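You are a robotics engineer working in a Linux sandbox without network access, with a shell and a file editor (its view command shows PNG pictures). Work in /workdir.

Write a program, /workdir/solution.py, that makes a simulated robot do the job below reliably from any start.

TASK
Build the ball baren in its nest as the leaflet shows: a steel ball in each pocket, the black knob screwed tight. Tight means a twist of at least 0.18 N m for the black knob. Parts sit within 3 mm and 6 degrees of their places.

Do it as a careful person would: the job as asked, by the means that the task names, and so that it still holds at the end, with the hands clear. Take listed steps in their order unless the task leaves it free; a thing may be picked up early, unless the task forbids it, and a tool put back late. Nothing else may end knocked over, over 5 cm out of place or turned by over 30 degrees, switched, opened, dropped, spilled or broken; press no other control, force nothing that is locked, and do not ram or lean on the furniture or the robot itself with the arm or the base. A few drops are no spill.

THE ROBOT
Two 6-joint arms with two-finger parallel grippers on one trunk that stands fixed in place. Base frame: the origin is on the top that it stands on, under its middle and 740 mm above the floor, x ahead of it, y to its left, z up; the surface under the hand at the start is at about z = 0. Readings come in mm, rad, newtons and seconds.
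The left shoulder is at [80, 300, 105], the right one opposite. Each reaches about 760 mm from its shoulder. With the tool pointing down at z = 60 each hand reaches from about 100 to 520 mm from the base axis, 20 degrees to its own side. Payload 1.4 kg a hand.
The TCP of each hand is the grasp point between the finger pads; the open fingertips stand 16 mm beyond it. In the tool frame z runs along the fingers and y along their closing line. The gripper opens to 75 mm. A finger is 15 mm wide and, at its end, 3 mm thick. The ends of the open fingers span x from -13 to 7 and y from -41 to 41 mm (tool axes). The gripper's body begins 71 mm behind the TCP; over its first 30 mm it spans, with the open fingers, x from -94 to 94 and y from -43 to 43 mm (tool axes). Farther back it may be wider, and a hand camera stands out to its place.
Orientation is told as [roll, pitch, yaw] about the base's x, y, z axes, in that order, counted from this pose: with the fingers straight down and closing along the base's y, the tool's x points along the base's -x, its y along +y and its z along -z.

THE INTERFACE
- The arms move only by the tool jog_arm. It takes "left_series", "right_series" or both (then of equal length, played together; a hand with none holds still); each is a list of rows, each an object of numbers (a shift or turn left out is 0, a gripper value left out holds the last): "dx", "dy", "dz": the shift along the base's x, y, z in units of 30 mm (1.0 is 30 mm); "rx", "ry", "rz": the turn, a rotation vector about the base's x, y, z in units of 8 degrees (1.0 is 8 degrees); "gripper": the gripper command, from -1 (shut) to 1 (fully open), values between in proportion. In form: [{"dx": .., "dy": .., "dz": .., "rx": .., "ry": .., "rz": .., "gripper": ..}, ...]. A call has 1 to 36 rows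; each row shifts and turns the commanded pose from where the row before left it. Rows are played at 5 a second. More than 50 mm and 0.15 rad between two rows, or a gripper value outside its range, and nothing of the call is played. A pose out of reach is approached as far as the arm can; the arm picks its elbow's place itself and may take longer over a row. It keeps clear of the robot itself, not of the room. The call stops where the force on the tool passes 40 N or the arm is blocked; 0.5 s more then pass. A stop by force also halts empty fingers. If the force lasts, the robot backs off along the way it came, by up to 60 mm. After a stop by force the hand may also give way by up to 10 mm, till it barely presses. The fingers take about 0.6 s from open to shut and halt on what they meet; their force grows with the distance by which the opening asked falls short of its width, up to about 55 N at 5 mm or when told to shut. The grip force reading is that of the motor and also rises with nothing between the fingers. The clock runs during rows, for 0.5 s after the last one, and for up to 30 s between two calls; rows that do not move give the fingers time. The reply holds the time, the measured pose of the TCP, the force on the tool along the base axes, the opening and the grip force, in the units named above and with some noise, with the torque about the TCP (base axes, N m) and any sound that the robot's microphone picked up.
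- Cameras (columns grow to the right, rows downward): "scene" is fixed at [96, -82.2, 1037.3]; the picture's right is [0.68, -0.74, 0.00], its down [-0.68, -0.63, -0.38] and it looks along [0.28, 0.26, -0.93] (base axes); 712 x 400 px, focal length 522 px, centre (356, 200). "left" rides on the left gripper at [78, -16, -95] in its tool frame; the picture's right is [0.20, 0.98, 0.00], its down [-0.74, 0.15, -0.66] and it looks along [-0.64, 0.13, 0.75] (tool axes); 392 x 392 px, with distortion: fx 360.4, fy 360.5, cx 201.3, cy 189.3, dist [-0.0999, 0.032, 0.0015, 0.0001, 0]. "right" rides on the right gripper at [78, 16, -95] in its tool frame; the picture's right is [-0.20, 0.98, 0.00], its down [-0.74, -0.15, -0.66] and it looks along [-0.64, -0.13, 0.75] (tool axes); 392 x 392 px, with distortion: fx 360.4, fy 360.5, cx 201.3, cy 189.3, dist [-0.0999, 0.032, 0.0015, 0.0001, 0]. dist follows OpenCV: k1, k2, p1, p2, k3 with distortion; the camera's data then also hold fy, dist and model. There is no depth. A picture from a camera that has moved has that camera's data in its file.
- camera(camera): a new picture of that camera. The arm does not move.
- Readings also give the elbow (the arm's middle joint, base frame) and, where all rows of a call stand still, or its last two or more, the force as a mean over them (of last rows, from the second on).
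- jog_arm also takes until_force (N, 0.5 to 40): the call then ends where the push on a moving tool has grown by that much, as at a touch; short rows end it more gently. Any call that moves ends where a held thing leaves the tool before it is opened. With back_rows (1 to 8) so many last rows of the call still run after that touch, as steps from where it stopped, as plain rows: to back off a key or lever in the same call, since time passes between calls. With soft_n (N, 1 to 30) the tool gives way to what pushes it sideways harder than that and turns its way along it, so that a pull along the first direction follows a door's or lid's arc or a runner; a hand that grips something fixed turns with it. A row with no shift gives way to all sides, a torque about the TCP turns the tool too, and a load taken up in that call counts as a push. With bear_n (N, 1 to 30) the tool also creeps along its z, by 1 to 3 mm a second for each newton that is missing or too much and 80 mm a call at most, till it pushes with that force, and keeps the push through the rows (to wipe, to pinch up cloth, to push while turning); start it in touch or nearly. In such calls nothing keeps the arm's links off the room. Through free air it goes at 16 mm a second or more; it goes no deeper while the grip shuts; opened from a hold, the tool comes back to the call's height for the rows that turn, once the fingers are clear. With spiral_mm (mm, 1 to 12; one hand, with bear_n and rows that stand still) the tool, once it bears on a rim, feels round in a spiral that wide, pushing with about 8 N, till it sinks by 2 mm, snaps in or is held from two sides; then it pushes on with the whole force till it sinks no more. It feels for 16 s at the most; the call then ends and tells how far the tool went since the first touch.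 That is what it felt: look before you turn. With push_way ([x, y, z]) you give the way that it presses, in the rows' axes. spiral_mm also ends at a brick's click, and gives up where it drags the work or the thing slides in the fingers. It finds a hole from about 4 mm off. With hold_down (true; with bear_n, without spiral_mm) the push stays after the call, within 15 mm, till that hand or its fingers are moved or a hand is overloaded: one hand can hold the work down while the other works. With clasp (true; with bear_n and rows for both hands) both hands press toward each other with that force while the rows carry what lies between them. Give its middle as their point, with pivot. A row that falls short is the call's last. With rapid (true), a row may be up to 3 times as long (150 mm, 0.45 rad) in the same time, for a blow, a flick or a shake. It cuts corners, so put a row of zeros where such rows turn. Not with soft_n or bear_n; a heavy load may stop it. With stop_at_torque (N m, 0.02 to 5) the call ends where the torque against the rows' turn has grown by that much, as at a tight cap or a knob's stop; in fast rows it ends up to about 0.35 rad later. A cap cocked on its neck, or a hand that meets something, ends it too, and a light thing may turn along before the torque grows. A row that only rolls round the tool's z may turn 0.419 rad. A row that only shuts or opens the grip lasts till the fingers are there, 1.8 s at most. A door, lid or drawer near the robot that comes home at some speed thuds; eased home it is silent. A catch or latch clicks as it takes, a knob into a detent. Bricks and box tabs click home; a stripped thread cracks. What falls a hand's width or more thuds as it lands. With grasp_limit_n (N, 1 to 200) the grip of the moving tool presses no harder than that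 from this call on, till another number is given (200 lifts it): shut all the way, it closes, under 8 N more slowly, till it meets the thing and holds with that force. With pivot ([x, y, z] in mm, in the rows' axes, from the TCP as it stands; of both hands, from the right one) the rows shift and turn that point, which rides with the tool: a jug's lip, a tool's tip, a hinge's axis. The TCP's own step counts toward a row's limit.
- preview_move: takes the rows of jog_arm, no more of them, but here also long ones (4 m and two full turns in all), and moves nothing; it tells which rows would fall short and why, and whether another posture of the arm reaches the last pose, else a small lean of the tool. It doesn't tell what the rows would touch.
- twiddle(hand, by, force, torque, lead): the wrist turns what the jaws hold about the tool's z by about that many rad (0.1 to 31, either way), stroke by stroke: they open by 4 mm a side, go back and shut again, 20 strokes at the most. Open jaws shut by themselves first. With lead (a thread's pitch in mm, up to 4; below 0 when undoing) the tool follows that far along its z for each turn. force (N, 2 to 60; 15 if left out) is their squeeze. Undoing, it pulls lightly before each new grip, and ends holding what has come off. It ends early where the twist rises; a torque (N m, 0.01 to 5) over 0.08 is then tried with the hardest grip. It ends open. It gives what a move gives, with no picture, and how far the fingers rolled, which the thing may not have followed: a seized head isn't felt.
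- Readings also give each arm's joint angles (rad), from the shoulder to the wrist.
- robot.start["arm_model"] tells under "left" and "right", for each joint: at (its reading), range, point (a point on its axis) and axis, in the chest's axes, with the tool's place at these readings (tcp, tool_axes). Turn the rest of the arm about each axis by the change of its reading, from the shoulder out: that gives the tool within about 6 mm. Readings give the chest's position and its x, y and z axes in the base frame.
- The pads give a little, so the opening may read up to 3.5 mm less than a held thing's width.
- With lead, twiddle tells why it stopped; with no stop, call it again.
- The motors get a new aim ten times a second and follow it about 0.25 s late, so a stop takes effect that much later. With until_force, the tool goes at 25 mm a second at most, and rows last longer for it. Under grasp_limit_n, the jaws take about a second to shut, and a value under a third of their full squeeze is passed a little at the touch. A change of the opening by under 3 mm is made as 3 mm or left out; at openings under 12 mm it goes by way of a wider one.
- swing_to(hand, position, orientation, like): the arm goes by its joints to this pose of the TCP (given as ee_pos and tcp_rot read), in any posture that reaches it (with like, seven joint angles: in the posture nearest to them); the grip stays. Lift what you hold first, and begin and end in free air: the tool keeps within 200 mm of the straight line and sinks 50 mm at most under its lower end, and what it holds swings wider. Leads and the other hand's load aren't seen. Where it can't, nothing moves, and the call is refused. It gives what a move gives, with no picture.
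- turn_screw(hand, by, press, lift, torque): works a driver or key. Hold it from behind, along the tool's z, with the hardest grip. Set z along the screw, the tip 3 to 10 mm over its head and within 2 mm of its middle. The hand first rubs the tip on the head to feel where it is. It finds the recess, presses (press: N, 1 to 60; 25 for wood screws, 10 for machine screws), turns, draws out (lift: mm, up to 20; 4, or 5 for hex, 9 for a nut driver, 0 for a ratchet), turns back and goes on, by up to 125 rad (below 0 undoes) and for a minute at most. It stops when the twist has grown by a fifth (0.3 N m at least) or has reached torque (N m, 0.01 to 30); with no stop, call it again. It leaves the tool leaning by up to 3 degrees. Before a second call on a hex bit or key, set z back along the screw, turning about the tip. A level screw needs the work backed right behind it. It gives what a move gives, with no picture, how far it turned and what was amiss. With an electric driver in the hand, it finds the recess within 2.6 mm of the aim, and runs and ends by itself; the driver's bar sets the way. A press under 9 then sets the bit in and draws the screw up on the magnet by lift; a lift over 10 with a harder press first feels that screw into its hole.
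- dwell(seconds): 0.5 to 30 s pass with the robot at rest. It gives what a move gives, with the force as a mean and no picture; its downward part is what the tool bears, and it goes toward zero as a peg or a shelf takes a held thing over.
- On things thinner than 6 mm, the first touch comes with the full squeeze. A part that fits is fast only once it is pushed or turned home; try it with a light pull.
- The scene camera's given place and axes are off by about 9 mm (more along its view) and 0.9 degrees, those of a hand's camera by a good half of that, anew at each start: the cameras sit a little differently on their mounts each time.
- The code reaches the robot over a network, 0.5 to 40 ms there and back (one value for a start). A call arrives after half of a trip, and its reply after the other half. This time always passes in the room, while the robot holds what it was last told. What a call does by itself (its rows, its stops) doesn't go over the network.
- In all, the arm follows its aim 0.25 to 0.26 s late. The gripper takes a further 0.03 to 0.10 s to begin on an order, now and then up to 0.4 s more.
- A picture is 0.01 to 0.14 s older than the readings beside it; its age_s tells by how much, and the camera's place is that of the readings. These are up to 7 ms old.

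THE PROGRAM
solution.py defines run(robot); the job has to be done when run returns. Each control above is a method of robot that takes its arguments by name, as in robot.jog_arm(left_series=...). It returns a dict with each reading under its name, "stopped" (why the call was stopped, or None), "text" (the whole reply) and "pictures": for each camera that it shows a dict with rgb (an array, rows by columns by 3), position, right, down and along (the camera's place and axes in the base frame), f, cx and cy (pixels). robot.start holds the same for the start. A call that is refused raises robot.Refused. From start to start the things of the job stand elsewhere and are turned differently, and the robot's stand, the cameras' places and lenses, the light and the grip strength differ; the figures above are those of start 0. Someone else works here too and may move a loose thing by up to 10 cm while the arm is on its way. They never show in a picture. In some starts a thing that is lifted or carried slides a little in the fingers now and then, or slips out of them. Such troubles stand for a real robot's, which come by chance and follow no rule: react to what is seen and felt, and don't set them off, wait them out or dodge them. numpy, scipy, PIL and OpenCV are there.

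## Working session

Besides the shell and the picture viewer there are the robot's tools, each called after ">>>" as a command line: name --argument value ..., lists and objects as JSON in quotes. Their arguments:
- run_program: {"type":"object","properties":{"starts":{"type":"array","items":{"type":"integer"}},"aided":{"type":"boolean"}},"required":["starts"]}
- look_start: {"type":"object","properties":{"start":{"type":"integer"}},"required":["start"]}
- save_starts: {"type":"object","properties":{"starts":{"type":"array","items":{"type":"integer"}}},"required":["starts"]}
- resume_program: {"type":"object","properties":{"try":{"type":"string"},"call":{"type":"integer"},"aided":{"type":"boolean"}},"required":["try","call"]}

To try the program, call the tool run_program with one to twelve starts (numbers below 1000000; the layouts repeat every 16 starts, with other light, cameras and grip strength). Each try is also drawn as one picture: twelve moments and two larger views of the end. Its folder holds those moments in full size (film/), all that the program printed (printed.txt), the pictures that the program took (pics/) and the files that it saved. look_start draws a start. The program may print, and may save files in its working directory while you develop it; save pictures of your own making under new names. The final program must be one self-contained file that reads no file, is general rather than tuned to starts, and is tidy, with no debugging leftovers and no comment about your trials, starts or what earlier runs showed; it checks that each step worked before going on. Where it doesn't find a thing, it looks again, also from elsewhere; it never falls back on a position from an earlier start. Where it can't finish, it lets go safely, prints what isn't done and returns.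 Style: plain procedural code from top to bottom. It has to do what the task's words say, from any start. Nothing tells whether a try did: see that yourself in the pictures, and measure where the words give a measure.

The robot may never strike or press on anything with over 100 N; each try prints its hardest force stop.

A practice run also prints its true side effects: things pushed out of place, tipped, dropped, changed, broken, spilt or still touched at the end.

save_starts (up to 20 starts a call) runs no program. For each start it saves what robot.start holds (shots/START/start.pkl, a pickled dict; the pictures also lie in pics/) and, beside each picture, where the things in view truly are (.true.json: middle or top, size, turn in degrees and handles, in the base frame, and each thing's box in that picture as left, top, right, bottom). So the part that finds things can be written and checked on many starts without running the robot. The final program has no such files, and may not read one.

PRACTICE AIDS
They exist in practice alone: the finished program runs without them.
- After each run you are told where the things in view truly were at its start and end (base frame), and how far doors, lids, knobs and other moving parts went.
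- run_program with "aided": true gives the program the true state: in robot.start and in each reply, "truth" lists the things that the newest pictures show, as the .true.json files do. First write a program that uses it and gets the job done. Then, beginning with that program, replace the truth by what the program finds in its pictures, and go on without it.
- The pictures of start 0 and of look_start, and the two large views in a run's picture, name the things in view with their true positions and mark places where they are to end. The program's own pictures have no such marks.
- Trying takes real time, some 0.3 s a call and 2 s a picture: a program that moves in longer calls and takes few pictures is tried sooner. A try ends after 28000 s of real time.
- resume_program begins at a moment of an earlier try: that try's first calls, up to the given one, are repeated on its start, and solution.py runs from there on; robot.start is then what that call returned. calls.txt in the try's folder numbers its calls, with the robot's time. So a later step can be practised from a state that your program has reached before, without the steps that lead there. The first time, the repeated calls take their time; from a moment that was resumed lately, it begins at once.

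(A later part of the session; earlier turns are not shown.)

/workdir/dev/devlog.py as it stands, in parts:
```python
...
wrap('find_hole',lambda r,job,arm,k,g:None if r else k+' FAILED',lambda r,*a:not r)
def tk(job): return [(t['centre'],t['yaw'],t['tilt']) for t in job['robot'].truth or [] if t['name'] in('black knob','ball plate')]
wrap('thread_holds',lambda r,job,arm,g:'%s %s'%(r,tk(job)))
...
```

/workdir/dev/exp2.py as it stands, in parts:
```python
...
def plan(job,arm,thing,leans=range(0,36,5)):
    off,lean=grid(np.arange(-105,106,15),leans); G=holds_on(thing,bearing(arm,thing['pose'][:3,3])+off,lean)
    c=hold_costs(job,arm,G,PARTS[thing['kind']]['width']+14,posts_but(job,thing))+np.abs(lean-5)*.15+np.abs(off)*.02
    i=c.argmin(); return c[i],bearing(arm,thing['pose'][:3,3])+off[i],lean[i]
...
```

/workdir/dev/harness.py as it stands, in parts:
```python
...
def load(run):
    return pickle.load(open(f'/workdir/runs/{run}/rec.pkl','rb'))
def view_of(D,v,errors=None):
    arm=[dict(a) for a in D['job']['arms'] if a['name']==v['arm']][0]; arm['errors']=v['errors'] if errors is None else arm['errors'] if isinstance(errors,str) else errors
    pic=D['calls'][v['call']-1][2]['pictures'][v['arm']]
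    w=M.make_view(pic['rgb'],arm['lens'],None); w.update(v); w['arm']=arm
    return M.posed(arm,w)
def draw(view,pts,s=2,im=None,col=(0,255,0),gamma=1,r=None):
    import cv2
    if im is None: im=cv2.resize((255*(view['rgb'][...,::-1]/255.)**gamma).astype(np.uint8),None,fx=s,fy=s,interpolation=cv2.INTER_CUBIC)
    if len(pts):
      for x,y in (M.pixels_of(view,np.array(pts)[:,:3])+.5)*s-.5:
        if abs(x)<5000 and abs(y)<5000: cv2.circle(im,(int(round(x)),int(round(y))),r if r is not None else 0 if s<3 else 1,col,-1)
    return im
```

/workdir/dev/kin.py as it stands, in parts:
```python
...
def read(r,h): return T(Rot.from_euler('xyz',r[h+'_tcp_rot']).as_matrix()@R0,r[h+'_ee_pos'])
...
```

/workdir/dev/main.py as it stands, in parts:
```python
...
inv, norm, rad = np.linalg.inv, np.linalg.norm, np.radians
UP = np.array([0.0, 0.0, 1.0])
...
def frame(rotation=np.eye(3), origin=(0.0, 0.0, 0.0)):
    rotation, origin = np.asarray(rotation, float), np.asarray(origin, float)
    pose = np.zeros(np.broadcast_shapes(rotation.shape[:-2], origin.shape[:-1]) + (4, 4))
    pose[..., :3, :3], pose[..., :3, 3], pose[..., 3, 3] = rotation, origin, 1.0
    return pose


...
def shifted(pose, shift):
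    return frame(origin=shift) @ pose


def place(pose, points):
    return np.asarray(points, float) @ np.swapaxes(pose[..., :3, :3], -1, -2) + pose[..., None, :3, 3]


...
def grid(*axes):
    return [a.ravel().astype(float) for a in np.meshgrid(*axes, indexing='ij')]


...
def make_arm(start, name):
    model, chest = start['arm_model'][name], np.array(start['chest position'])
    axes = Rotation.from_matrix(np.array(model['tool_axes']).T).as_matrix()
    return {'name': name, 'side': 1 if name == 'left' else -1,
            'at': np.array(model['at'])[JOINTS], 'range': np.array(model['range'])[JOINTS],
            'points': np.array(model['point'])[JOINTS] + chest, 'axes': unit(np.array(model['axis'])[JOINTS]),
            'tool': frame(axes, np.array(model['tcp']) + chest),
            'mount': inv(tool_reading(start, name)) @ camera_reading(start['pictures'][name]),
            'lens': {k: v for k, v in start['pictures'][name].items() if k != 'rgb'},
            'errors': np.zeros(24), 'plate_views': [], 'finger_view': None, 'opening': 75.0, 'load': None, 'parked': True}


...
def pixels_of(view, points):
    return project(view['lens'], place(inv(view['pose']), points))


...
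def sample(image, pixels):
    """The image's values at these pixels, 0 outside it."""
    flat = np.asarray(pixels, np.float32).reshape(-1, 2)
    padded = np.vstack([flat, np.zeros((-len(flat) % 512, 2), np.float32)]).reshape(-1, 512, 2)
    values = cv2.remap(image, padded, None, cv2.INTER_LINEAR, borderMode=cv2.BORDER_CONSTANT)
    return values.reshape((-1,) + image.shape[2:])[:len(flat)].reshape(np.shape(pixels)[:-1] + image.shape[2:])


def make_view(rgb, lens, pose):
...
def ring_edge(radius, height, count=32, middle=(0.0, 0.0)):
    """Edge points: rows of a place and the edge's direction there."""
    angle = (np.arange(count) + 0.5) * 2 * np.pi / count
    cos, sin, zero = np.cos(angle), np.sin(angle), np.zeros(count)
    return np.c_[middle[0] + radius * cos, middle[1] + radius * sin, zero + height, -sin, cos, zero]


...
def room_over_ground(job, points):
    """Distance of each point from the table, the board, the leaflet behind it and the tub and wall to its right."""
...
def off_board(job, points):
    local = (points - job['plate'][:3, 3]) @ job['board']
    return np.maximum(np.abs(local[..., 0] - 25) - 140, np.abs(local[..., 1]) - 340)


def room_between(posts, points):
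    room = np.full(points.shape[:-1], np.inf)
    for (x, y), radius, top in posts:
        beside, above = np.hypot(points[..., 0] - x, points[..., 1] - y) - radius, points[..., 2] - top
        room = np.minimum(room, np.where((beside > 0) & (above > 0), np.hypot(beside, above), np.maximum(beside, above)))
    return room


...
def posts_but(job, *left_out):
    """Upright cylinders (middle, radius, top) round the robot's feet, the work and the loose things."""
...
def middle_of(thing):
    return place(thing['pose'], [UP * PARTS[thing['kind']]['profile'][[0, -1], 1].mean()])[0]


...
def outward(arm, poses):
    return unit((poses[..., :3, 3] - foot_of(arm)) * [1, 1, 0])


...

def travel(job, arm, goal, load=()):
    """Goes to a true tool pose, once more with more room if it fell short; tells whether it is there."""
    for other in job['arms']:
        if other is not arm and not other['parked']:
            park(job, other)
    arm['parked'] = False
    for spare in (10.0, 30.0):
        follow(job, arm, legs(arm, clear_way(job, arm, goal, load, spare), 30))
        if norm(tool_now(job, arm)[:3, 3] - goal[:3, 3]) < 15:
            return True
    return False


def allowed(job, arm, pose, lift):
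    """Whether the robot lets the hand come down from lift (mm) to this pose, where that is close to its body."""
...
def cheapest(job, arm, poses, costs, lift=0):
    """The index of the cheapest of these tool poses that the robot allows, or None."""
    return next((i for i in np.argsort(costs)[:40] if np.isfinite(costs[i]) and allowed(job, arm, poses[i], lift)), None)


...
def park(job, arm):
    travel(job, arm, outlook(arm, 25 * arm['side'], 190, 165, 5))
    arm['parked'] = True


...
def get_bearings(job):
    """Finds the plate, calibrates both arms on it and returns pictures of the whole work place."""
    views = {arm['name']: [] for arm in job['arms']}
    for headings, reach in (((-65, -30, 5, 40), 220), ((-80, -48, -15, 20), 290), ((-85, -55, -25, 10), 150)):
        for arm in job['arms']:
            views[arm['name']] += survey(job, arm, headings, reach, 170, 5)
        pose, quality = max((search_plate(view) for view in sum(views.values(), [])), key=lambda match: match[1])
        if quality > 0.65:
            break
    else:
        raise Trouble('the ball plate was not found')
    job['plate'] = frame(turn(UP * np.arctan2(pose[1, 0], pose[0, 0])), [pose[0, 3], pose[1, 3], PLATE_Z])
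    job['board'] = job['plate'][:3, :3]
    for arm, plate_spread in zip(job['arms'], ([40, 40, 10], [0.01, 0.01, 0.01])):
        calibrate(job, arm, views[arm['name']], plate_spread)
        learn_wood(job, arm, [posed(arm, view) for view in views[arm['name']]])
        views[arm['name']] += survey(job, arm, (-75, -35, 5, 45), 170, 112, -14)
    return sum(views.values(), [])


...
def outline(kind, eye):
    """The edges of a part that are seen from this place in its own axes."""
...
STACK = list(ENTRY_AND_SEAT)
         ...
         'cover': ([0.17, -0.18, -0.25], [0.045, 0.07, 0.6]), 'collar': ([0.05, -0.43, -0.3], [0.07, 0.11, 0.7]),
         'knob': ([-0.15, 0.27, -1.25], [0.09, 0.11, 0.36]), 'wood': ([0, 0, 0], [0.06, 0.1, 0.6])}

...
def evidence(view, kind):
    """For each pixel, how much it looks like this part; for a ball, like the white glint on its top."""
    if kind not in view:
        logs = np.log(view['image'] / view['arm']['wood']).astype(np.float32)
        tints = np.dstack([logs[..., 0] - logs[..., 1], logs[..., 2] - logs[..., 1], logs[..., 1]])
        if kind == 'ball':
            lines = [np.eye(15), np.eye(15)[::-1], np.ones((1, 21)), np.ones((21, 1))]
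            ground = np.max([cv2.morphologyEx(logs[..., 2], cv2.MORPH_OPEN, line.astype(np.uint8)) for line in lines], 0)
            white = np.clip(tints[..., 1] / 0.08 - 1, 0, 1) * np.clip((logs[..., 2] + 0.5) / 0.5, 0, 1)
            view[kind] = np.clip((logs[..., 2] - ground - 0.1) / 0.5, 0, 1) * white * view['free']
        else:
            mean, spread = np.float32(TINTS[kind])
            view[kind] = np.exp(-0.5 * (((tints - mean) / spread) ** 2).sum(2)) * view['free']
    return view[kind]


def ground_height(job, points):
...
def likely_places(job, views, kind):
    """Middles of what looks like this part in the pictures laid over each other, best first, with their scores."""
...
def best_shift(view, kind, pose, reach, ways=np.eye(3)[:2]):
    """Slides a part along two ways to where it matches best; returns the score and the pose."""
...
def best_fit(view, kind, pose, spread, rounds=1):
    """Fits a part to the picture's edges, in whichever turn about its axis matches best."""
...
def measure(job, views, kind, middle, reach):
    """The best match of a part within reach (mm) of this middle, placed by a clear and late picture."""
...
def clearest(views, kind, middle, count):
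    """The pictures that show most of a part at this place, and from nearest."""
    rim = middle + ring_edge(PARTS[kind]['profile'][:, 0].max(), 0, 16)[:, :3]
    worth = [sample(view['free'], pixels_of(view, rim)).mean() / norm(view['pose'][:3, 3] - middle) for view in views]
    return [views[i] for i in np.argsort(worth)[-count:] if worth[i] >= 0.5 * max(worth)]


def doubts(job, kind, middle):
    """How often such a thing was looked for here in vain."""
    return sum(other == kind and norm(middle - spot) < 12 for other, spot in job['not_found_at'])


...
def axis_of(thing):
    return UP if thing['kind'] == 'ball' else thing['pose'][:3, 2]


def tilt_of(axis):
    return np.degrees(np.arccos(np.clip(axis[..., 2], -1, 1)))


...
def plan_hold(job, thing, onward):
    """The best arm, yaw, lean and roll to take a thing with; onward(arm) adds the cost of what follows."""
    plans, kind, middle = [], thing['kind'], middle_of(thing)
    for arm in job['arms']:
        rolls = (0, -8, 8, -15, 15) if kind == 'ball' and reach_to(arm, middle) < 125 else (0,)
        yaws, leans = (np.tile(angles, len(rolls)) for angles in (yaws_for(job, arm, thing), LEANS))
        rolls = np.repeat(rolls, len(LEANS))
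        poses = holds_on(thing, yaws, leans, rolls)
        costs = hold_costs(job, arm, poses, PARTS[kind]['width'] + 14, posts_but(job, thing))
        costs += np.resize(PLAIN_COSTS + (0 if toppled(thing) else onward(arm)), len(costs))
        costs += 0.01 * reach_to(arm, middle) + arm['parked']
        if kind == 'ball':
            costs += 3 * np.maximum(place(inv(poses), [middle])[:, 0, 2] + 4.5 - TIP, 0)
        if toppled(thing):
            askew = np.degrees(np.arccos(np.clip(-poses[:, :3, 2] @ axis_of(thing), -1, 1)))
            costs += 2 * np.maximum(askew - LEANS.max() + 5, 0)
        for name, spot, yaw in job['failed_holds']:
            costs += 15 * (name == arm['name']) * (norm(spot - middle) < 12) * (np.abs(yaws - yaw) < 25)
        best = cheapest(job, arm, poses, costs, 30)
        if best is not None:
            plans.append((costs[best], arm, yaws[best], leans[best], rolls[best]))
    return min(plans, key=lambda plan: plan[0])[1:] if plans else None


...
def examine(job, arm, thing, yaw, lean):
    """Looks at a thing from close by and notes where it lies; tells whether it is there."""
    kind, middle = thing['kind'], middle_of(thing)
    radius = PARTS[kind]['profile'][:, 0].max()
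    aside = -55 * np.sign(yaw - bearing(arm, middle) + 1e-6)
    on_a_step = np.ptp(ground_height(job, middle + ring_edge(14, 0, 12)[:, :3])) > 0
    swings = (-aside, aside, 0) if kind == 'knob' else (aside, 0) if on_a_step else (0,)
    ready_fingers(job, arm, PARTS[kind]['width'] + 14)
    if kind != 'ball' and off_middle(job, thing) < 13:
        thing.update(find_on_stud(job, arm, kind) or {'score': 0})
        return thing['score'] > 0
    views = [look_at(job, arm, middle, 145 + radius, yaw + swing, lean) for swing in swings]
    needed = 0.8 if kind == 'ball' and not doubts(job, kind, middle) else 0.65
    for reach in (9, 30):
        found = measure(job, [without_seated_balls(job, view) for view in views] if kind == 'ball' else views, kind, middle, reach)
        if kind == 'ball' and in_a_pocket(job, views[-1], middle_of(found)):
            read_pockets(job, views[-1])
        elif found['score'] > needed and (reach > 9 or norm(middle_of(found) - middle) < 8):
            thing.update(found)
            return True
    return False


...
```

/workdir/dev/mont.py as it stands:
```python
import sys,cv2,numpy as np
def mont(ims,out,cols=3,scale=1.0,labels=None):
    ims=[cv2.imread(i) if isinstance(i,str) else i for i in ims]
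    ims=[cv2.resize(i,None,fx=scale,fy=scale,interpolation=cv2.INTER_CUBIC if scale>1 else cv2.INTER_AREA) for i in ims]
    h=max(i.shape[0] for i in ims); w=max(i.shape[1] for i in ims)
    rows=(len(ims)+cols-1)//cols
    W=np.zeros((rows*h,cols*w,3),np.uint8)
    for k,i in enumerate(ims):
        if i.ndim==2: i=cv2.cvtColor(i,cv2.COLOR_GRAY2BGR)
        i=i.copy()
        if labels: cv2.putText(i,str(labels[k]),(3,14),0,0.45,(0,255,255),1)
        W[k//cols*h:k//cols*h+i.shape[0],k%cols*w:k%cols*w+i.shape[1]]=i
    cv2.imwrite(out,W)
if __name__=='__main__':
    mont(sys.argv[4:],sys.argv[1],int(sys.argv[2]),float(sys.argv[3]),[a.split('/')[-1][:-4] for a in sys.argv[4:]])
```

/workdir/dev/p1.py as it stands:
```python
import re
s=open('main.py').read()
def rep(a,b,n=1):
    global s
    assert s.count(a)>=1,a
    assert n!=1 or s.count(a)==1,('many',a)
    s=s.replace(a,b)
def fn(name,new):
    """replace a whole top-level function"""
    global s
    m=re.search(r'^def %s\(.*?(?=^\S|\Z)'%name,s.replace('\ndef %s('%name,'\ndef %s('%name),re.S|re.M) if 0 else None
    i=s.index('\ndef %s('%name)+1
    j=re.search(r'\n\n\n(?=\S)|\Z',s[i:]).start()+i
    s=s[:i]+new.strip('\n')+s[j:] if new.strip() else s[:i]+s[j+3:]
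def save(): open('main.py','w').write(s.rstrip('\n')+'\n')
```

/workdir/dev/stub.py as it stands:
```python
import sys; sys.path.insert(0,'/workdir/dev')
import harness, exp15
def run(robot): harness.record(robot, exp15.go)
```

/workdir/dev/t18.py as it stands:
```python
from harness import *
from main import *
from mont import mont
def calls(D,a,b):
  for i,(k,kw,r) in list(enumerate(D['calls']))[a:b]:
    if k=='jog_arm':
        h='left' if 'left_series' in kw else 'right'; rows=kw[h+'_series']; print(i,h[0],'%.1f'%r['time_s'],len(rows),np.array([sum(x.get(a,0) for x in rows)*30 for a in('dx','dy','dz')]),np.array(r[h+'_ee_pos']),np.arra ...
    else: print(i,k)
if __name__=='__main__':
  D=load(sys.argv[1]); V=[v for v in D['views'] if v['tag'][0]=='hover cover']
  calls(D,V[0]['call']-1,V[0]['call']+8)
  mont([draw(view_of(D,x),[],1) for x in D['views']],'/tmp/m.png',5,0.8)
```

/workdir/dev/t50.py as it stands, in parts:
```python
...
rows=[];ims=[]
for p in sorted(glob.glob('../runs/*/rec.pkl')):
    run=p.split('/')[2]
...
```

```bash
cd /workdir/dev; cat > t51.py <<'E'
from t18 import *
import re
run=sys.argv[1]; D=load(run); L=open('../runs/%s/log.txt'%run).read()
ims=[]
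for c in map(int,sys.argv[2].split(',')):
    V=[v for v in D['views'] if v['call']<=c and 'survey' in v['tag'][1][-1]+v['tag'][1][-2] ]
    V=[v for v in D['views'] if c-52<v['call']<=c and 'look_again' in v['tag'][1]] if c>100 else [v for v in D['views'] if v['call']<=c]
    job=dict(D['job']); job['plate']=V[-1]['plate']; job['mounted']=STACK[:4]; job['things']=[]; job['not_found_at']=[]
    views=[view_of(D,v,'final') for v in V]
    for middle,sc in likely_places(job,views,'knob')[:6]:
        cv=clearest(views,'knob',middle,2); t=measure(job,cv,'knob',middle,25)
        print(c,middle,'%.2f'%sc,middle_of(t),'%.2f t%.0f'%(t['score'],tilt_of(axis_of(t))))
        v=cv[-1]; im=draw(v,place(t['pose'],outline('knob',(inv(t['pose'])@v['pose'])[:3,3])[:,:3]),1,gamma=.6)
        x,y=np.clip(pixels_of(v,[middle_of(t)])[0].astype(int),0,391); im=np.pad(im,((100,100),(100,100),(0,0)))[y:y+200,x:x+200]
        ims.append((im,'%d %.2f %.2f'%(c,sc,t['score'])))
    while len(ims)%6: ims.append((im*0,''))
mont([i for i,_ in ims],'/tmp/m.png',6,1,[l for _,l in ims])
E
python3 t51.py 036_start53 77,276,487
```

```text
77 [107.5  75.   15.5] 0.36 [109.2  68.5  19.2] 0.68 t60
77 [192.5 437.5  15.5] 0.31 [179.7 412.3  15.5] 0.70 t180
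77 [ 195.  -177.5   15.5] 0.28 [ 187.8 -179.7   15.5] 0.77 t0
77 [ 430.  -450.    15.5] 0.27 [ 439.6 -462.2   19. ] 0.32 t60
77 [ 197.5 -380.    15.5] 0.22 [ 213.  -388.5   18.6] 0.33 t60
77 [ 85.  125.   15.5] 0.22 [ 97.5 113.1  22.6] 0.86 t97
276 [ 97.5 380.   15.5] 0.34 [117.8 357.7  21.9] 0.71 t97
276 [ 540.  -445.    15.5] 0.32 [ 520.8 -457.6   19. ] 0.74 t60
276 [ 465.  -447.5   15.5] 0.31 [ 479.8 -463.4   18.6] 0.45 t60
276 [70.  90.  15.5] 0.30 [ 68.9 114.9  22. ] 0.79 t96
276 [ 232.5 -382.5   15.5] 0.29 [ 227.8 -392.5   18.6] 0.41 t60
276 [222.5 140.   15.5] 0.23 [198.6 160.8  22.7] 0.35 t96
487 [20.  95.  15.5] 0.36 [  2.9 106.2  18.6] 0.72 t60
487 [ 532.5 -255.    24.5] 0.34 [ 558.  -242.8   19.2] 0.16 t60
487 [160.  475.   15.5] 0.27 [186.2 450.8  19.1] 0.65 t60
487 [ 440.  -450.    15.5] 0.27 [ 451.1 -457.4   19. ] 0.56 t60
487 [ 57.5 360.   15.5] 0.26 [ 54.8 333.6  21.8] 0.66 t97
487 [ 540.  -447.5   15.5] 0.26 [ 524.5 -457.2   19. ] 0.67 t60
```

View /tmp/m.png

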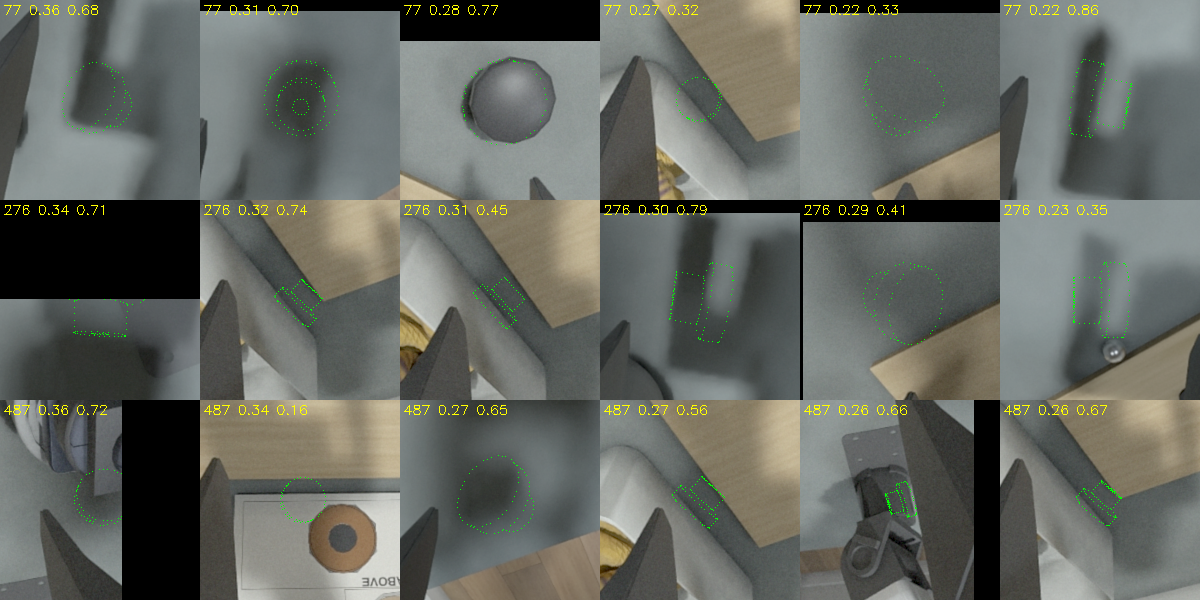

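```bash
cd /workdir/dev; cat > t52.py <<'E'
"""collect all surveys with the true knob place"""
from t18 import *
import glob,re
S=[]
for p in sorted(glob.glob('../runs/*/rec.pkl')):
    run=p.split('/')[2]
    if int(run[:3])<26 or not os.path.exists(p.replace('rec.pkl','log.txt')): continue
    D=pickle.load(open(p,'rb')); L=open(p.replace('rec.pkl','log.txt')).read()
    if 'found' not in L: continue
    allt=[(0,t) for t in D['start'].get('truth') or []]+[(i,t) for i,(k,kw,r) in enumerate(D['calls']) for t in r.get('truth') or []]
    for m in re.finditer(r'(\d+) take_stock',L):
        c=int(m[1]); V=[v for v in D['views'] if v['call']<=c]
        if c>100:
            V=[v for v in V if c-90<v['call'] and 'look_again' in v['tag'][1]]; k=len(V)-1
            while k>0 and V[k]['call']-V[k-1]['call']<9: k-=1
            V=V[k:]
        if len(V)<8: continue
        plate=V[-1]['plate']; P=[t for i,t in allt if t['name']=='ball plate']; K=[t for i,t in allt if t['name']=='black knob' and i<=c]
        if not K or not P: continue
        off=plate[:3,3]-[*P[0]['centre'][:2],23]
        views=[view_of(D,v,'final') for v in V]
        for v in views:
            for k in('image','grain','truth','things'): v.pop(k,None)
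            v['free']=v['free'].astype(np.uint8); v['arm']={k:x for k,x in v['arm'].items() if k!='plate_views'}
        job={k:x for k,x in D['job'].items() if k!='reply'}; job.update(plate=plate,mounted=[],things=[],not_found_at=[])
        S.append(dict(run=run,call=c,views=views,job=job,knob=np.array(K[-1]['centre'])+off,tilt=K[-1]['tilt']))
pickle.dump(S,open('/tmp/surveys.pkl','wb')); print(len(S),[(s['run'][1:3]+s['run'][9:],s['call'],len(s['views']),s['tilt']) for s in S])
E
python3 t52.py; cat > t53.py <<'E'
from t18 import *
S=pickle.load(open('/tmp/surveys.pkl','rb'))
def views_of(s):
    return [dict(v,**{k:x for k,x in make_view(v['rgb'],v['lens'],v['pose']).items() if k in('image','grain')},free=v['free'].astype(np.float32)) for v in s['views']]
if __name__=='__main__':
  np.set_printoptions(precision=2)
  for s in S:
    if s['call']>100: continue
    V=views_of(s); job=s['job']
    x,y=grid(np.arange(100,520,10),np.arange(-350,500,10)); P=np.c_[x,y,0*x]; P=P[(off_board(job,P)>15)&(room_over_ground(job,P+4*UP)>0)&(room_between(posts_but(job),P)>10)&(norm(P[:,:2]-s['knob'][:2],axis=1)>50)]
    kp=s['knob']+np.vstack([ring_edge(r,0,8)[:,:3] for r in (3,7)])
    for name in('left','right'):
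        def tints(pts,near):
            c=np.vstack([np.zeros((0,3))]+[np.log(sample(v['image'],px)[ok]/v['arm']['wood']) for v in V if v['arm']['name']==name for px in [pixels_of(v,pts)] for ok in [(sample(v['free'],px)>.9)&(norm(pts-v['pose'][:3,3],axis=1)<near)&(place(inv(v['pose']),pts)[:,2]>.75*norm(pts-v['pose'][:3,3],axis=1))]])
            return np.c_[c[:,0]-c[:,1],c[:,2]-c[:,1],c[:,1]]
        T,K=tints(P,400),tints(kp,380)
        if len(K)<8: continue
        dark=T[T[:,2]<np.percentile(T[:,2],15)]
        print(s['run'][9:],name[0],'table',np.median(T,0),'dark',np.median(dark,0),'knob',np.median(K,0),K.std(0),np.percentile(K[:,2],[10,90]))
E
python3 t53.py | awk 'NR%2==0' | head -24
```

```text
67 [('260', 77, 36, 180), ('260', 271, 18, 180), ('260', 468, 18, 97), ('260', 514, 18, 97), ('260', 560, 18, 97), ('260', 606, 18, 97), ('260', 652, 18, 97), ('260', 698, 18, 97), ('260', 744, 18, 97), ('260', 791, 18, 97), ('260', 837, 18, 97), ('260', 883, 18, 97), ('263', 77, 36, 0), ('266', 77, 36, 60), ('269', 77, 36, 0), ('2710', 77, 36, 0), ('2711', 77, 36, 0), ('2716', 77, 36, 180), ('272', 77, 36, 0), ('272', 244, 18, 0), ('272', 289, 17, 0), ('272', 350, 18, 0), ('272', 411, 18, 0), ('272', 456, 17, 0), ('272', 505, 18, 0), ('272', 575, 18, 0), ('272', 620, 17, 0), ('272', 668, 18, 0), ('272', 714, 18, 0), ('272', 758, 17, 0), ('272', 806, 18, 0), ('275', 77, 36, 0), ('275', 251, 18, 0), ('275', 297, 17, 0), ('275', 345, 18, 0), ('275', 393, 18, 0), ('275', 443, 17, 0), ('275', 491, 18, 0), ('275', 688, 18, 0), ('275', 723, 35, 0), ('275', 760, 44, 0), ('275', 797, 44, 0), ('275', 832, 44, 0), ('275', 869, 44, 0), ('275', 906, 44, 0), ('275', 941, 44, 0), ('275', 978, 44, 0), ('277', 77, 36, 180), ('3437', 77, 36, 0), ('3437', 264, 24, 0), ('3447', 78, 36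, 0), ('3447', 282, 24, 0), ('3516', 77, 36, 180), ('3537', 77, 36, 0), ('3547', 77, 36, 0), ('357', 77, 36, 180), ('3649', 77, 36, 0), ('3650', 77, 36, 0), ('3650', 266, 24, 0), ('3653', 77, 36, 0), ('3653', 276, 24, 0), ('3653', 487, 23, 0), ('3653', 619, 24, 0), ('3654', 77, 36, 60), ('3654', 261, 24, 60), ('3657', 77, 36, 0), ('3663', 77, 36, 0)]
3 l table [-0.2   0.26 -0.29] dark [-0.2   0.25 -0.54] knob [-0.09  0.23 -1.44] [0.02 0.03 0.05] [-1.46 -1.35]
6 l table [-0.2   0.25 -0.32] dark [-0.2   0.24 -0.75] knob [-0.15  0.29 -1.17] [0.02 0.03 0.28] [-1.69 -0.99]
9 r table [-0.19  0.26 -0.34] dark [-0.19  0.26 -0.95] knob [-0.14  0.29 -1.44] [0.02 0.03 0.64] [-2.07 -0.69]
11 r table [-0.19  0.26 -0.31] dark [-0.2   0.26 -0.81] knob [-0.15  0.29 -0.93] [0.01 0.01 0.21] [-1.2 -0.7]
2 r table [-0.21  0.25 -0.32] dark [-0.2   0.24 -0.81] knob [-0.16  0.29 -0.93] [0.01 0.03 0.38] [-1.7  -0.68]
7 l table [-0.19  0.26 -0.37] dark [-0.18  0.24 -0.72] knob [-0.15  0.28 -1.81] [0.04 0.05 0.21] [-2.   -1.52]
37 l table [-0.21  0.26 -0.29] dark [-0.21  0.25 -0.54] knob [-0.17  0.28 -1.36] [0.02 0.02 0.38] [-1.48 -0.56]
47 l table [-0.2   0.25 -0.32] dark [-0.19  0.24 -0.63] knob [-0.15  0.26 -1.47] [0.02 0.02 0.17] [-1.58 -1.29]
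16 l table [-0.2   0.26 -0.35] dark [-0.2   0.26 -0.69] knob [-0.15  0.31 -1.14] [0.02 0.02 0.42] [-2.03 -0.78]
37 r table [-0.19  0.26 -0.33] dark [-0.18  0.24 -0.69] knob [-0.16  0.3  -0.9 ] [0.01 0.01 0.3 ] [-1.31 -0.53]
47 r table [-0.21  0.26 -0.29] dark [-0.19  0.24 -0.68] knob [-0.16  0.3  -0.66] [0.01 0.   0.23] [-0.99 -0.41]
7 r table [-0.2   0.26 -0.3 ] dark [-0.19  0.25 -0.7 ] knob [-0.15  0.29 -0.9 ] [0.01 0.01 0.62] [-2.29 -0.55]
49 r table [-0.19  0.25 -0.25] dark [-0.19  0.26 -0.68] knob [-0.14  0.28 -1.33] [0.02 0.04 0.39] [-1.69 -0.59]
53 r table [-0.2   0.26 -0.33] dark [-0.19  0.26 -0.92] knob [-0.15  0.29 -0.81] [0.01 0.01 0.29] [-1.22 -0.46]
54 r table [-0.2   0.27 -0.32] dark [-0.2   0.27 -0.93] knob [-0.14  0.28 -1.4 ] [0.02 0.03 0.37] [-1.96 -1.05]
63 l table [-0.2   0.27 -0.45] dark [-0.2   0.27 -0.75] knob [-0.17  0.29 -1.57] [0.02 0.04 0.19] [-1.62 -1.27]
```

```bash
cd /workdir/dev; cat > t54.py <<'E'
from t53 import *
import main as M
from multiprocessing import Pool
cv2.setNumThreads(1)
def one(s):
    V=views_of(s); job=s['job']; job['filled']=np.zeros(8,bool)
    c=M.likely_places(job,V,'knob'); rank=next((i for i,(m,_) in enumerate(c) if norm(m[:2]-s['knob'][:2])<28),99)
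    sc=c[rank][1] if rank<99 else 0; fs=max([x for m,x in c if norm(m[:2]-s['knob'][:2])>40]+[0])
    if len(sys.argv)<2: return (s['run'][1:3]+s['run'][9:],s['call'],rank,round(float(sc),2),round(float(fs),2))
    T=[M.measure(job,M.clearest(V,'knob',m,2),'knob',m,25) for m,_ in c[:5]]
    good=[t['score'] for t in T if norm(middle_of(t)[:2]-s['knob'][:2])<25]; bad=[t['score'] for t in T if norm(middle_of(t)[:2]-s['knob'][:2])>=25]
    return (s['run'][1:3]+s['run'][9:],s['call'],rank,round(float(max(good+[0])),2),round(float(max(bad+[0])),2))
keep=[s for s in S if not (s['run'][:3]in('026','027') and s['call']>520)]
with Pool(2) as p: R=p.map(one,keep)
print(' '.join('%s/%d:r%d,%.2f,%.2f'%r for r in R)); print('ranks',np.bincount([min(r[2],9) for r in R]),'wins',sum(r[3]>r[4] for r in R),len(R))
E
export OMP_NUM_THREADS=1 OPENBLAS_NUM_THREADS=1; time python3 t54.py; cp main.py main_036.py; cat > e.py <<'E'
exec(open('p1.py').read())
rep("[-0.15, 0.27, -1.25], [0.09, 0.11, 0.36]","[-0.15, 0.28, -1.2], [0.09, 0.11, 0.6]")
rep("""            view[kind] = np.exp(-0.5 * (((tints - mean) / spread) ** 2).sum(2)) * view['free']
""","""            view[kind] = np.exp(-0.5 * (((tints - mean) / spread) ** 2).sum(2)) * view['free']
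        if kind == 'knob':
            view[kind] *= np.clip(cv2.GaussianBlur(tints[..., 0] + tints[..., 1], (0, 0), 1.5) / 0.06 - 1.1, 0, 1)
""")
save()
E
python3 e.py;  python3 t54.py
```

```text
260/77:r0,0.33,0.21 260/271:r0,0.35,0.29 260/468:r0,0.36,0.35 260/514:r0,0.33,0.26 263/77:r0,0.41,0.31 266/77:r0,0.43,0.30 269/77:r2,0.26,0.35 2710/77:r0,0.37,0.24 2711/77:r1,0.37,0.38 2716/77:r0,0.35,0.21 272/77:r0,0.38,0.22 272/244:r0,0.45,0.31 272/289:r0,0.53,0.33 272/350:r0,0.39,0.16 272/411:r0,0.44,0.32 272/456:r0,0.53,0.32 272/505:r0,0.44,0.16 275/77:r3,0.27,0.33 275/251:r0,0.37,0.34 275/297:r0,0.36,0.34 275/345:r0,0.34,0.31 275/393:r0,0.37,0.33 275/443:r0,0.36,0.33 275/491:r0,0.33,0.33 277/77:r2,0.26,0.29 3437/77:r0,0.31,0.26 3437/264:r0,0.37,0.32 3447/78:r3,0.31,0.38 3447/282:r1,0.37,0.41 3516/77:r0,0.36,0.20 3537/77:r0,0.31,0.26 3547/77:r2,0.32,0.36 357/77:r2,0.26,0.32 3649/77:r1,0.40,0.41 3650/77:r0,0.41,0.23 3650/266:r0,0.52,0.27 3653/77:r2,0.28,0.36 3653/276:r7,0.23,0.34 3653/487:r7,0.26,0.36 3653/619:r0,0.36,0.28 3654/77:r0,0.35,0.26 3654/261:r0,0.40,0.30 3657/77:r0,0.34,0.25 3663/77:r3,0.28,0.36
ranks [31  3  5  3  0  0  0  2] wins 30 44
260/77:r0,0.47,0.11 260/271:r0,0.47,0.30 260/468:r0,0.39,0.30 260/514:r0,0.38,0.09 263/77:r0,0.47,0.19 266/77:r0,0.50,0.28 269/77:r0,0.41,0.18 2710/77:r0,0.46,0.24 2711/77:r0,0.50,0.33 2716/77:r0,0.50,0.10 272/77:r0,0.45,0.21 272/244:r0,0.51,0.30 272/289:r0,0.54,0.25 272/350:r0,0.47,0.23 272/411:r0,0.51,0.26 272/456:r0,0.53,0.23 272/505:r0,0.50,0.21 275/77:r0,0.43,0.16 275/251:r0,0.56,0.10 275/297:r0,0.55,0.36 275/345:r0,0.52,0.10 275/393:r0,0.57,0.14 275/443:r0,0.56,0.38 275/491:r0,0.49,0.13 277/77:r0,0.41,0.34 3437/77:r0,0.47,0.19 3437/264:r0,0.48,0.24 3447/78:r0,0.43,0.34 3447/282:r0,0.48,0.35 3516/77:r0,0.51,0.08 3537/77:r0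,0.47,0.18 3547/77:r0,0.46,0.33 357/77:r0,0.41,0.34 3649/77:r0,0.47,0.42 3650/77:r0,0.47,0.23 3650/266:r0,0.55,0.32 3653/77:r0,0.48,0.18 3653/276:r1,0.41,0.42 3653/487:r0,0.49,0.36 3653/619:r0,0.54,0.38 3654/77:r0,0.48,0.29 3654/261:r0,0.52,0.36 3657/77:r0,0.49,0.13 3663/77:r0,0.41,0.35
ranks [43  1] wins 43 44
real	0m20.905s
user	0m35.396s
sys	0m2.677s
```

```bash
cd /workdir/dev; export OMP_NUM_THREADS=1 OPENBLAS_NUM_THREADS=1; time python3 t54.py full; cat > t55.py <<'E'
from t18 import *
import glob,re, main_036 as O
out=[]
for p in sorted(glob.glob('../runs/036*/rec.pkl')+glob.glob('../runs/027*/rec.pkl')):
    D=pickle.load(open(p,'rb')); L=open(p.replace('rec.pkl','log.txt')).read(); r=[]
    for m in list(re.finditer(r'(\d+) sight_knob \[(.*?)\]',L))[::4]:
        V=[v for v in D['views'] if v['call']==int(m[1])][0]; pose=frame(origin=np.array(m[2].split(),float))
        a=O.best_fit(view_of(D,V),'knob',pose,[.3,.3,2,.3,.3,8],2); b=best_fit(view_of(D,V),'knob',pose,[.3,.3,2,.3,.3,8],2); r.append('%.2f>%.2f'%(a[0],b[0]))
    for m in re.finditer(r'(\d+) examine \w+ True knob \[(.*?)\] t(\d+) s(\S+)',L):
        V=[view_of(D,v) for v in D['views'] if v['call']<=int(m[1])][-3:]; job=dict(D['job'],mounted=STACK[:4])
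        t=measure(job,V,'knob',np.array(m[2].split(),float),9); r.append('ex t%s %s>%.2f t%.0f'%(m[3],m[4],t['score'],tilt_of(axis_of(t))))
    print(p.split('/')[2],*r)
E
python3 t55.py
```

```text
260/77:r0,1.33,0.30 260/271:r0,1.31,0.55 260/468:r0,1.09,0.66 260/514:r0,1.02,0.19 263/77:r0,0.99,0.42 266/77:r0,0.88,0.42 269/77:r0,0.95,0.63 2710/77:r0,0.96,0.54 2711/77:r0,1.03,0.63 2716/77:r0,1.37,0.08 272/77:r0,0.94,0.57 272/244:r0,0.97,0.63 272/289:r0,0.99,0.63 272/350:r0,0.98,0.52 272/411:r0,0.96,0.02 272/456:r0,0.99,0.59 272/505:r0,0.98,0.52 275/77:r0,0.91,0.61 275/251:r0,0.88,0.58 275/297:r0,0.87,0.70 275/345:r0,0.90,0.53 275/393:r0,0.93,0.59 275/443:r0,0.90,0.68 275/491:r0,0.92,0.58 277/77:r0,1.16,0.52 3437/77:r0,0.91,0.49 3437/264:r0,0.94,0.70 3447/78:r0,0.92,0.59 3447/282:r0,0.94,0.70 3516/77:r0,1.33,0.22 3537/77:r0,0.84,0.51 3547/77:r0,0.94,0.60 357/77:r0,1.10,0.54 3649/77:r0,0.94,0.66 3650/77:r0,0.90,0.63 3650/266:r0,0.90,0.67 3653/77:r0,0.84,0.60 3653/276:r1,0.79,0.68 3653/487:r0,0.88,0.66 3653/619:r0,0.91,0.65 3654/77:r0,0.82,0.56 3654/261:r0,0.75,0.64 3657/77:r0,1.00,0.56 3663/77:r0,0.89,0.59
ranks [43  1] wins 44 44
027_start10 0.80>0.83 0.82>0.86 0.82>0.86 ex t0 0.96>0.99 t0 ex t0 0.98>1.00 t0
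027_start11 0.86>0.90 0.81>0.85 0.78>0.82 ex t0 0.91>0.98 t0
027_start16 0.97>1.00 1.03>1.06 1.01>1.03 ex t180 0.89>0.93 t180 ex t97 0.72>0.69 t97 ex t0 0.98>1.01 t0
027_start2
027_start5
027_start7 0.84>0.88 0.82>0.85 0.85>0.87 ex t180 0.96>0.98 t180 ex t180 0.98>1.02 t180 ex t97 0.89>0.85 t97 ex t0 0.95>1.00 t0
036_start49 0.83>0.85 0.79>0.82 0.74>0.77 ex t0 0.97>1.00 t0
036_start50 0.97>1.01 1.02>1.05 0.99>1.02 ex t0 0.97>0.98 t0
036_start53 0.79>0.82 0.80>0.83 0.80>0.83 ex t0 0.83>0.90 t0
036_start54 0.95>1.00 1.00>1.04 1.01>1.05 ex t60 0.70>0.82 t60 ex t0 0.92>0.97 t0
036_start57 0.93>0.98 0.95>0.97 0.94>1.00 ex t0 0.99>1.01 t0
036_start63 0.81>0.84 0.79>0.84 0.83>0.86 ex t0 0.81>0.88 t0
real	2m8.436s
user	3m53.595s
sys	0m4.367s
```

```bash
cd /workdir/dev; export OMP_NUM_THREADS=1 OPENBLAS_NUM_THREADS=1; cat > t56.py <<'E'
from t18 import *
import glob,re
ims=[];S=[]
for p in sorted(glob.glob('../runs/03[4-9]*/rec.pkl')):
    D=pickle.load(open(p,'rb')); L=open(p.replace('rec.pkl','log.txt')).read(); prev=0
    for m in re.finditer(r'(\d+) plan_hold ball.*\n(?:\d+ (?:play|settle).*\n)*(\d+) examine \w+ (\w+) ball \[(.*?)\] t0 s\S+ err \[(.*?)\]',L):
        V=[view_of(D,v) for v in D['views'] if int(m[1])<v['call']<=int(m[2])]; job=dict(D['job'],mounted=[],plate=V[-1]['plate']); mid=np.array(m[4].split(),float); err=norm(np.array(m[5].split(),float)[:2])
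        t=measure(job,V,'ball',mid,9); t2=measure(job,V,'ball',mid,30) if err>9 else t
        S.append((err<9,t['score']))
        if err>9 or t['score']<.9:
            print(p.split('/')[2],m[2],m[3],'err %.0f'%err,'%.2f %.2f'%(t['score'],t2['score']),middle_of(t)-mid,['%.2f'%best_fit(v,'ball',best_shift(v,'ball',t['pose'],4)[1],[1,1,.1,.1,.1,.1])[0] for v in V])
            if err<9:
              for v in V:
                x,y=np.clip(pixels_of(v,[mid])[0].astype(int),0,391); im=np.pad(draw(v,[],1,gamma=.7),((50,50),(50,50),(0,0)))
                ims.append((cv2.resize(im[y:y+100,x:x+100],None,fx=2,fy=2),'%s %s'%(p.split('/')[2][-2:],m[2])))
print(np.percentile([s for ok,s in S if ok],[0,2,5,10,50]).round(2).tolist(),len(S))
mont([i for i,_ in ims],'/tmp/m.png',6,1,[l for _,l in ims])
E
python3 t56.py
```

```text
034_start37 151 True err 59 0.52 0.52 [-0.   0.3  0. ] ['0.54']
034_start37 161 True err 59 0.44 0.44 [-0.3  0.3  0. ] ['0.44']
034_start37 171 True err 60 0.45 0.45 [-0.3 -0.5  0. ] ['0.41']
034_start37 182 False err 56 -0.28 0.22 [-1.1  7.3 -0. ] ['-0.28']
034_start37 188 False err 88 -0.22 -0.14 [ 1.1 -3.5 -0. ] ['-0.23', '-0.07']
034_start47 220 False err 198 -0.04 0.40 [ 3.  -3.3  0. ] ['-0.04']
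034_start47 222 False err 57 -0.23 0.50 [ 2.2 -1.2 -0. ] ['-0.23']
034_start47 226 False err 3 0.65 0.65 [ 1.8 -3.6 -0. ] ['0.79', '0.51']
036_start50 212 False err 273 0.23 0.22 [ 7.2  0.7 -0. ] ['0.32', '0.13']
036_start53 99 False err 1 0.74 0.74 [-2.9  0.4  0. ] ['0.58', '0.90']
036_start53 282 True err 5 0.68 0.68 [ 0.4  0.3 -0. ] ['0.60', '0.90']
036_start54 81 False err 4 0.70 0.70 [ 0.3 -4.3  0. ] ['0.69']
036_start54 265 True err 4 0.71 0.71 [ 0.4  0.1 -0. ] ['0.72']
[0.65, 0.7, 0.92, 1.02, 1.14] 106
```

View /tmp/m.png

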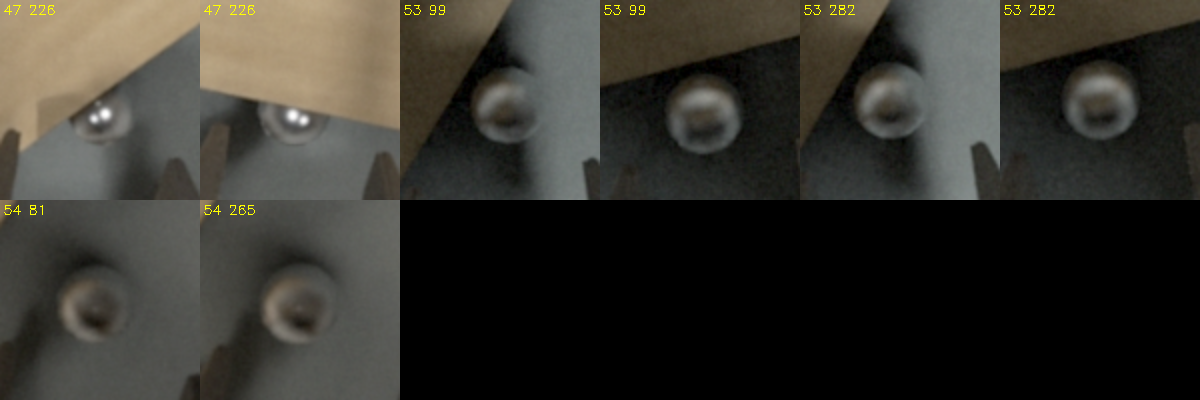

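```bash
cd /workdir/dev; cat > e.py <<'E'
exec(open('p1.py').read())
rep("""    swings = (-aside, aside, 0) if kind == 'knob' else (aside, 0) if on_a_step else (0,)
""","""    swings = (-aside, aside, 0) if kind == 'knob' or doubts(job, kind, middle) else (aside, 0) if on_a_step else (0,)
""")
rep("""    needed = 0.8 if kind == 'ball' and not doubts(job, kind, middle) else 0.65
""","")
rep("found['score'] > needed and","found['score'] > 0.62 and")
rep('''def travel(job, arm, goal, load=()):
    """Goes to a true tool pose, once more with more room if it fell short; tells whether it is there."""
    for other in job['arms']:
        if other is not arm and not other['parked']:
            park(job, other)
''','''def make_way(job, arm):
    for other in job['arms']:
        if other is not arm and not other['parked']:
            park(job, other)


def travel(job, arm, goal, load=()):
    """Goes to a true tool pose, once more with more room if it fell short; tells whether it is there."""
    make_way(job, arm)
''')
rep('''        return True
    pose = shifted(pose, -3 * outward(arm, pose))
''','''        return True
    make_way(job, arm)
    pose = shifted(pose, -3 * outward(arm, pose))
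''')
rep('''        best = cheapest(job, arm, poses, costs, 30)
        if best is not None:
            plans.append((costs[best], arm, yaws[best], leans[best], rolls[best]))
    return min(plans, key=lambda plan: plan[0])[1:] if plans else None
''','''        plans += [(costs[i], arm, poses[i], yaws[i], leans[i], rolls[i]) for i in np.argsort(costs)[:40] if costs[i] < np.inf]
    plans.sort(key=lambda plan: plan[0])
    return next(((arm, *angles) for _, arm, pose, *angles in plans if allowed(job, arm, pose, 30)), None)
''')
rep('''        if kind == 'knob':
            view[kind] *= np.clip(cv2.GaussianBlur(tints[..., 0] + tints[..., 1], (0, 0), 1.5) / 0.06 - 1.1, 0, 1)
''','''        if kind == 'knob':
            # Shadows on the table are as dark, but greener.
            view[kind] *= np.clip(cv2.GaussianBlur(tints[..., 0] + tints[..., 1], (0, 0), 1.5) / 0.06 - 1.1, 0, 1)
''')
save()
E
python3 e.py; grep -n "def park" -A4 main.py; grep -n "def survey" -A8 main.py; sed 's/exp15/exp12/g' stub.py > ../solution.py
```

```text
612:def park(job, arm):
613-    travel(job, arm, outlook(arm, 25 * arm['side'], 190, 165, 5))
614-    arm['parked'] = True
615-
616-
710:def survey(job, arm, headings, reach, height, lean):
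711-    """Pictures from these headings, counted outward; the right arm keeps away from the wall."""
712-    views = []
713-    for heading in dict.fromkeys(np.minimum(headings, 60 if arm['side'] > 0 else 15)):
714-        travel(job, arm, outlook(arm, heading * arm['side'], reach, height, lean))
715-        views.append(look(job, arm))
716-    return views
717-
718-
```

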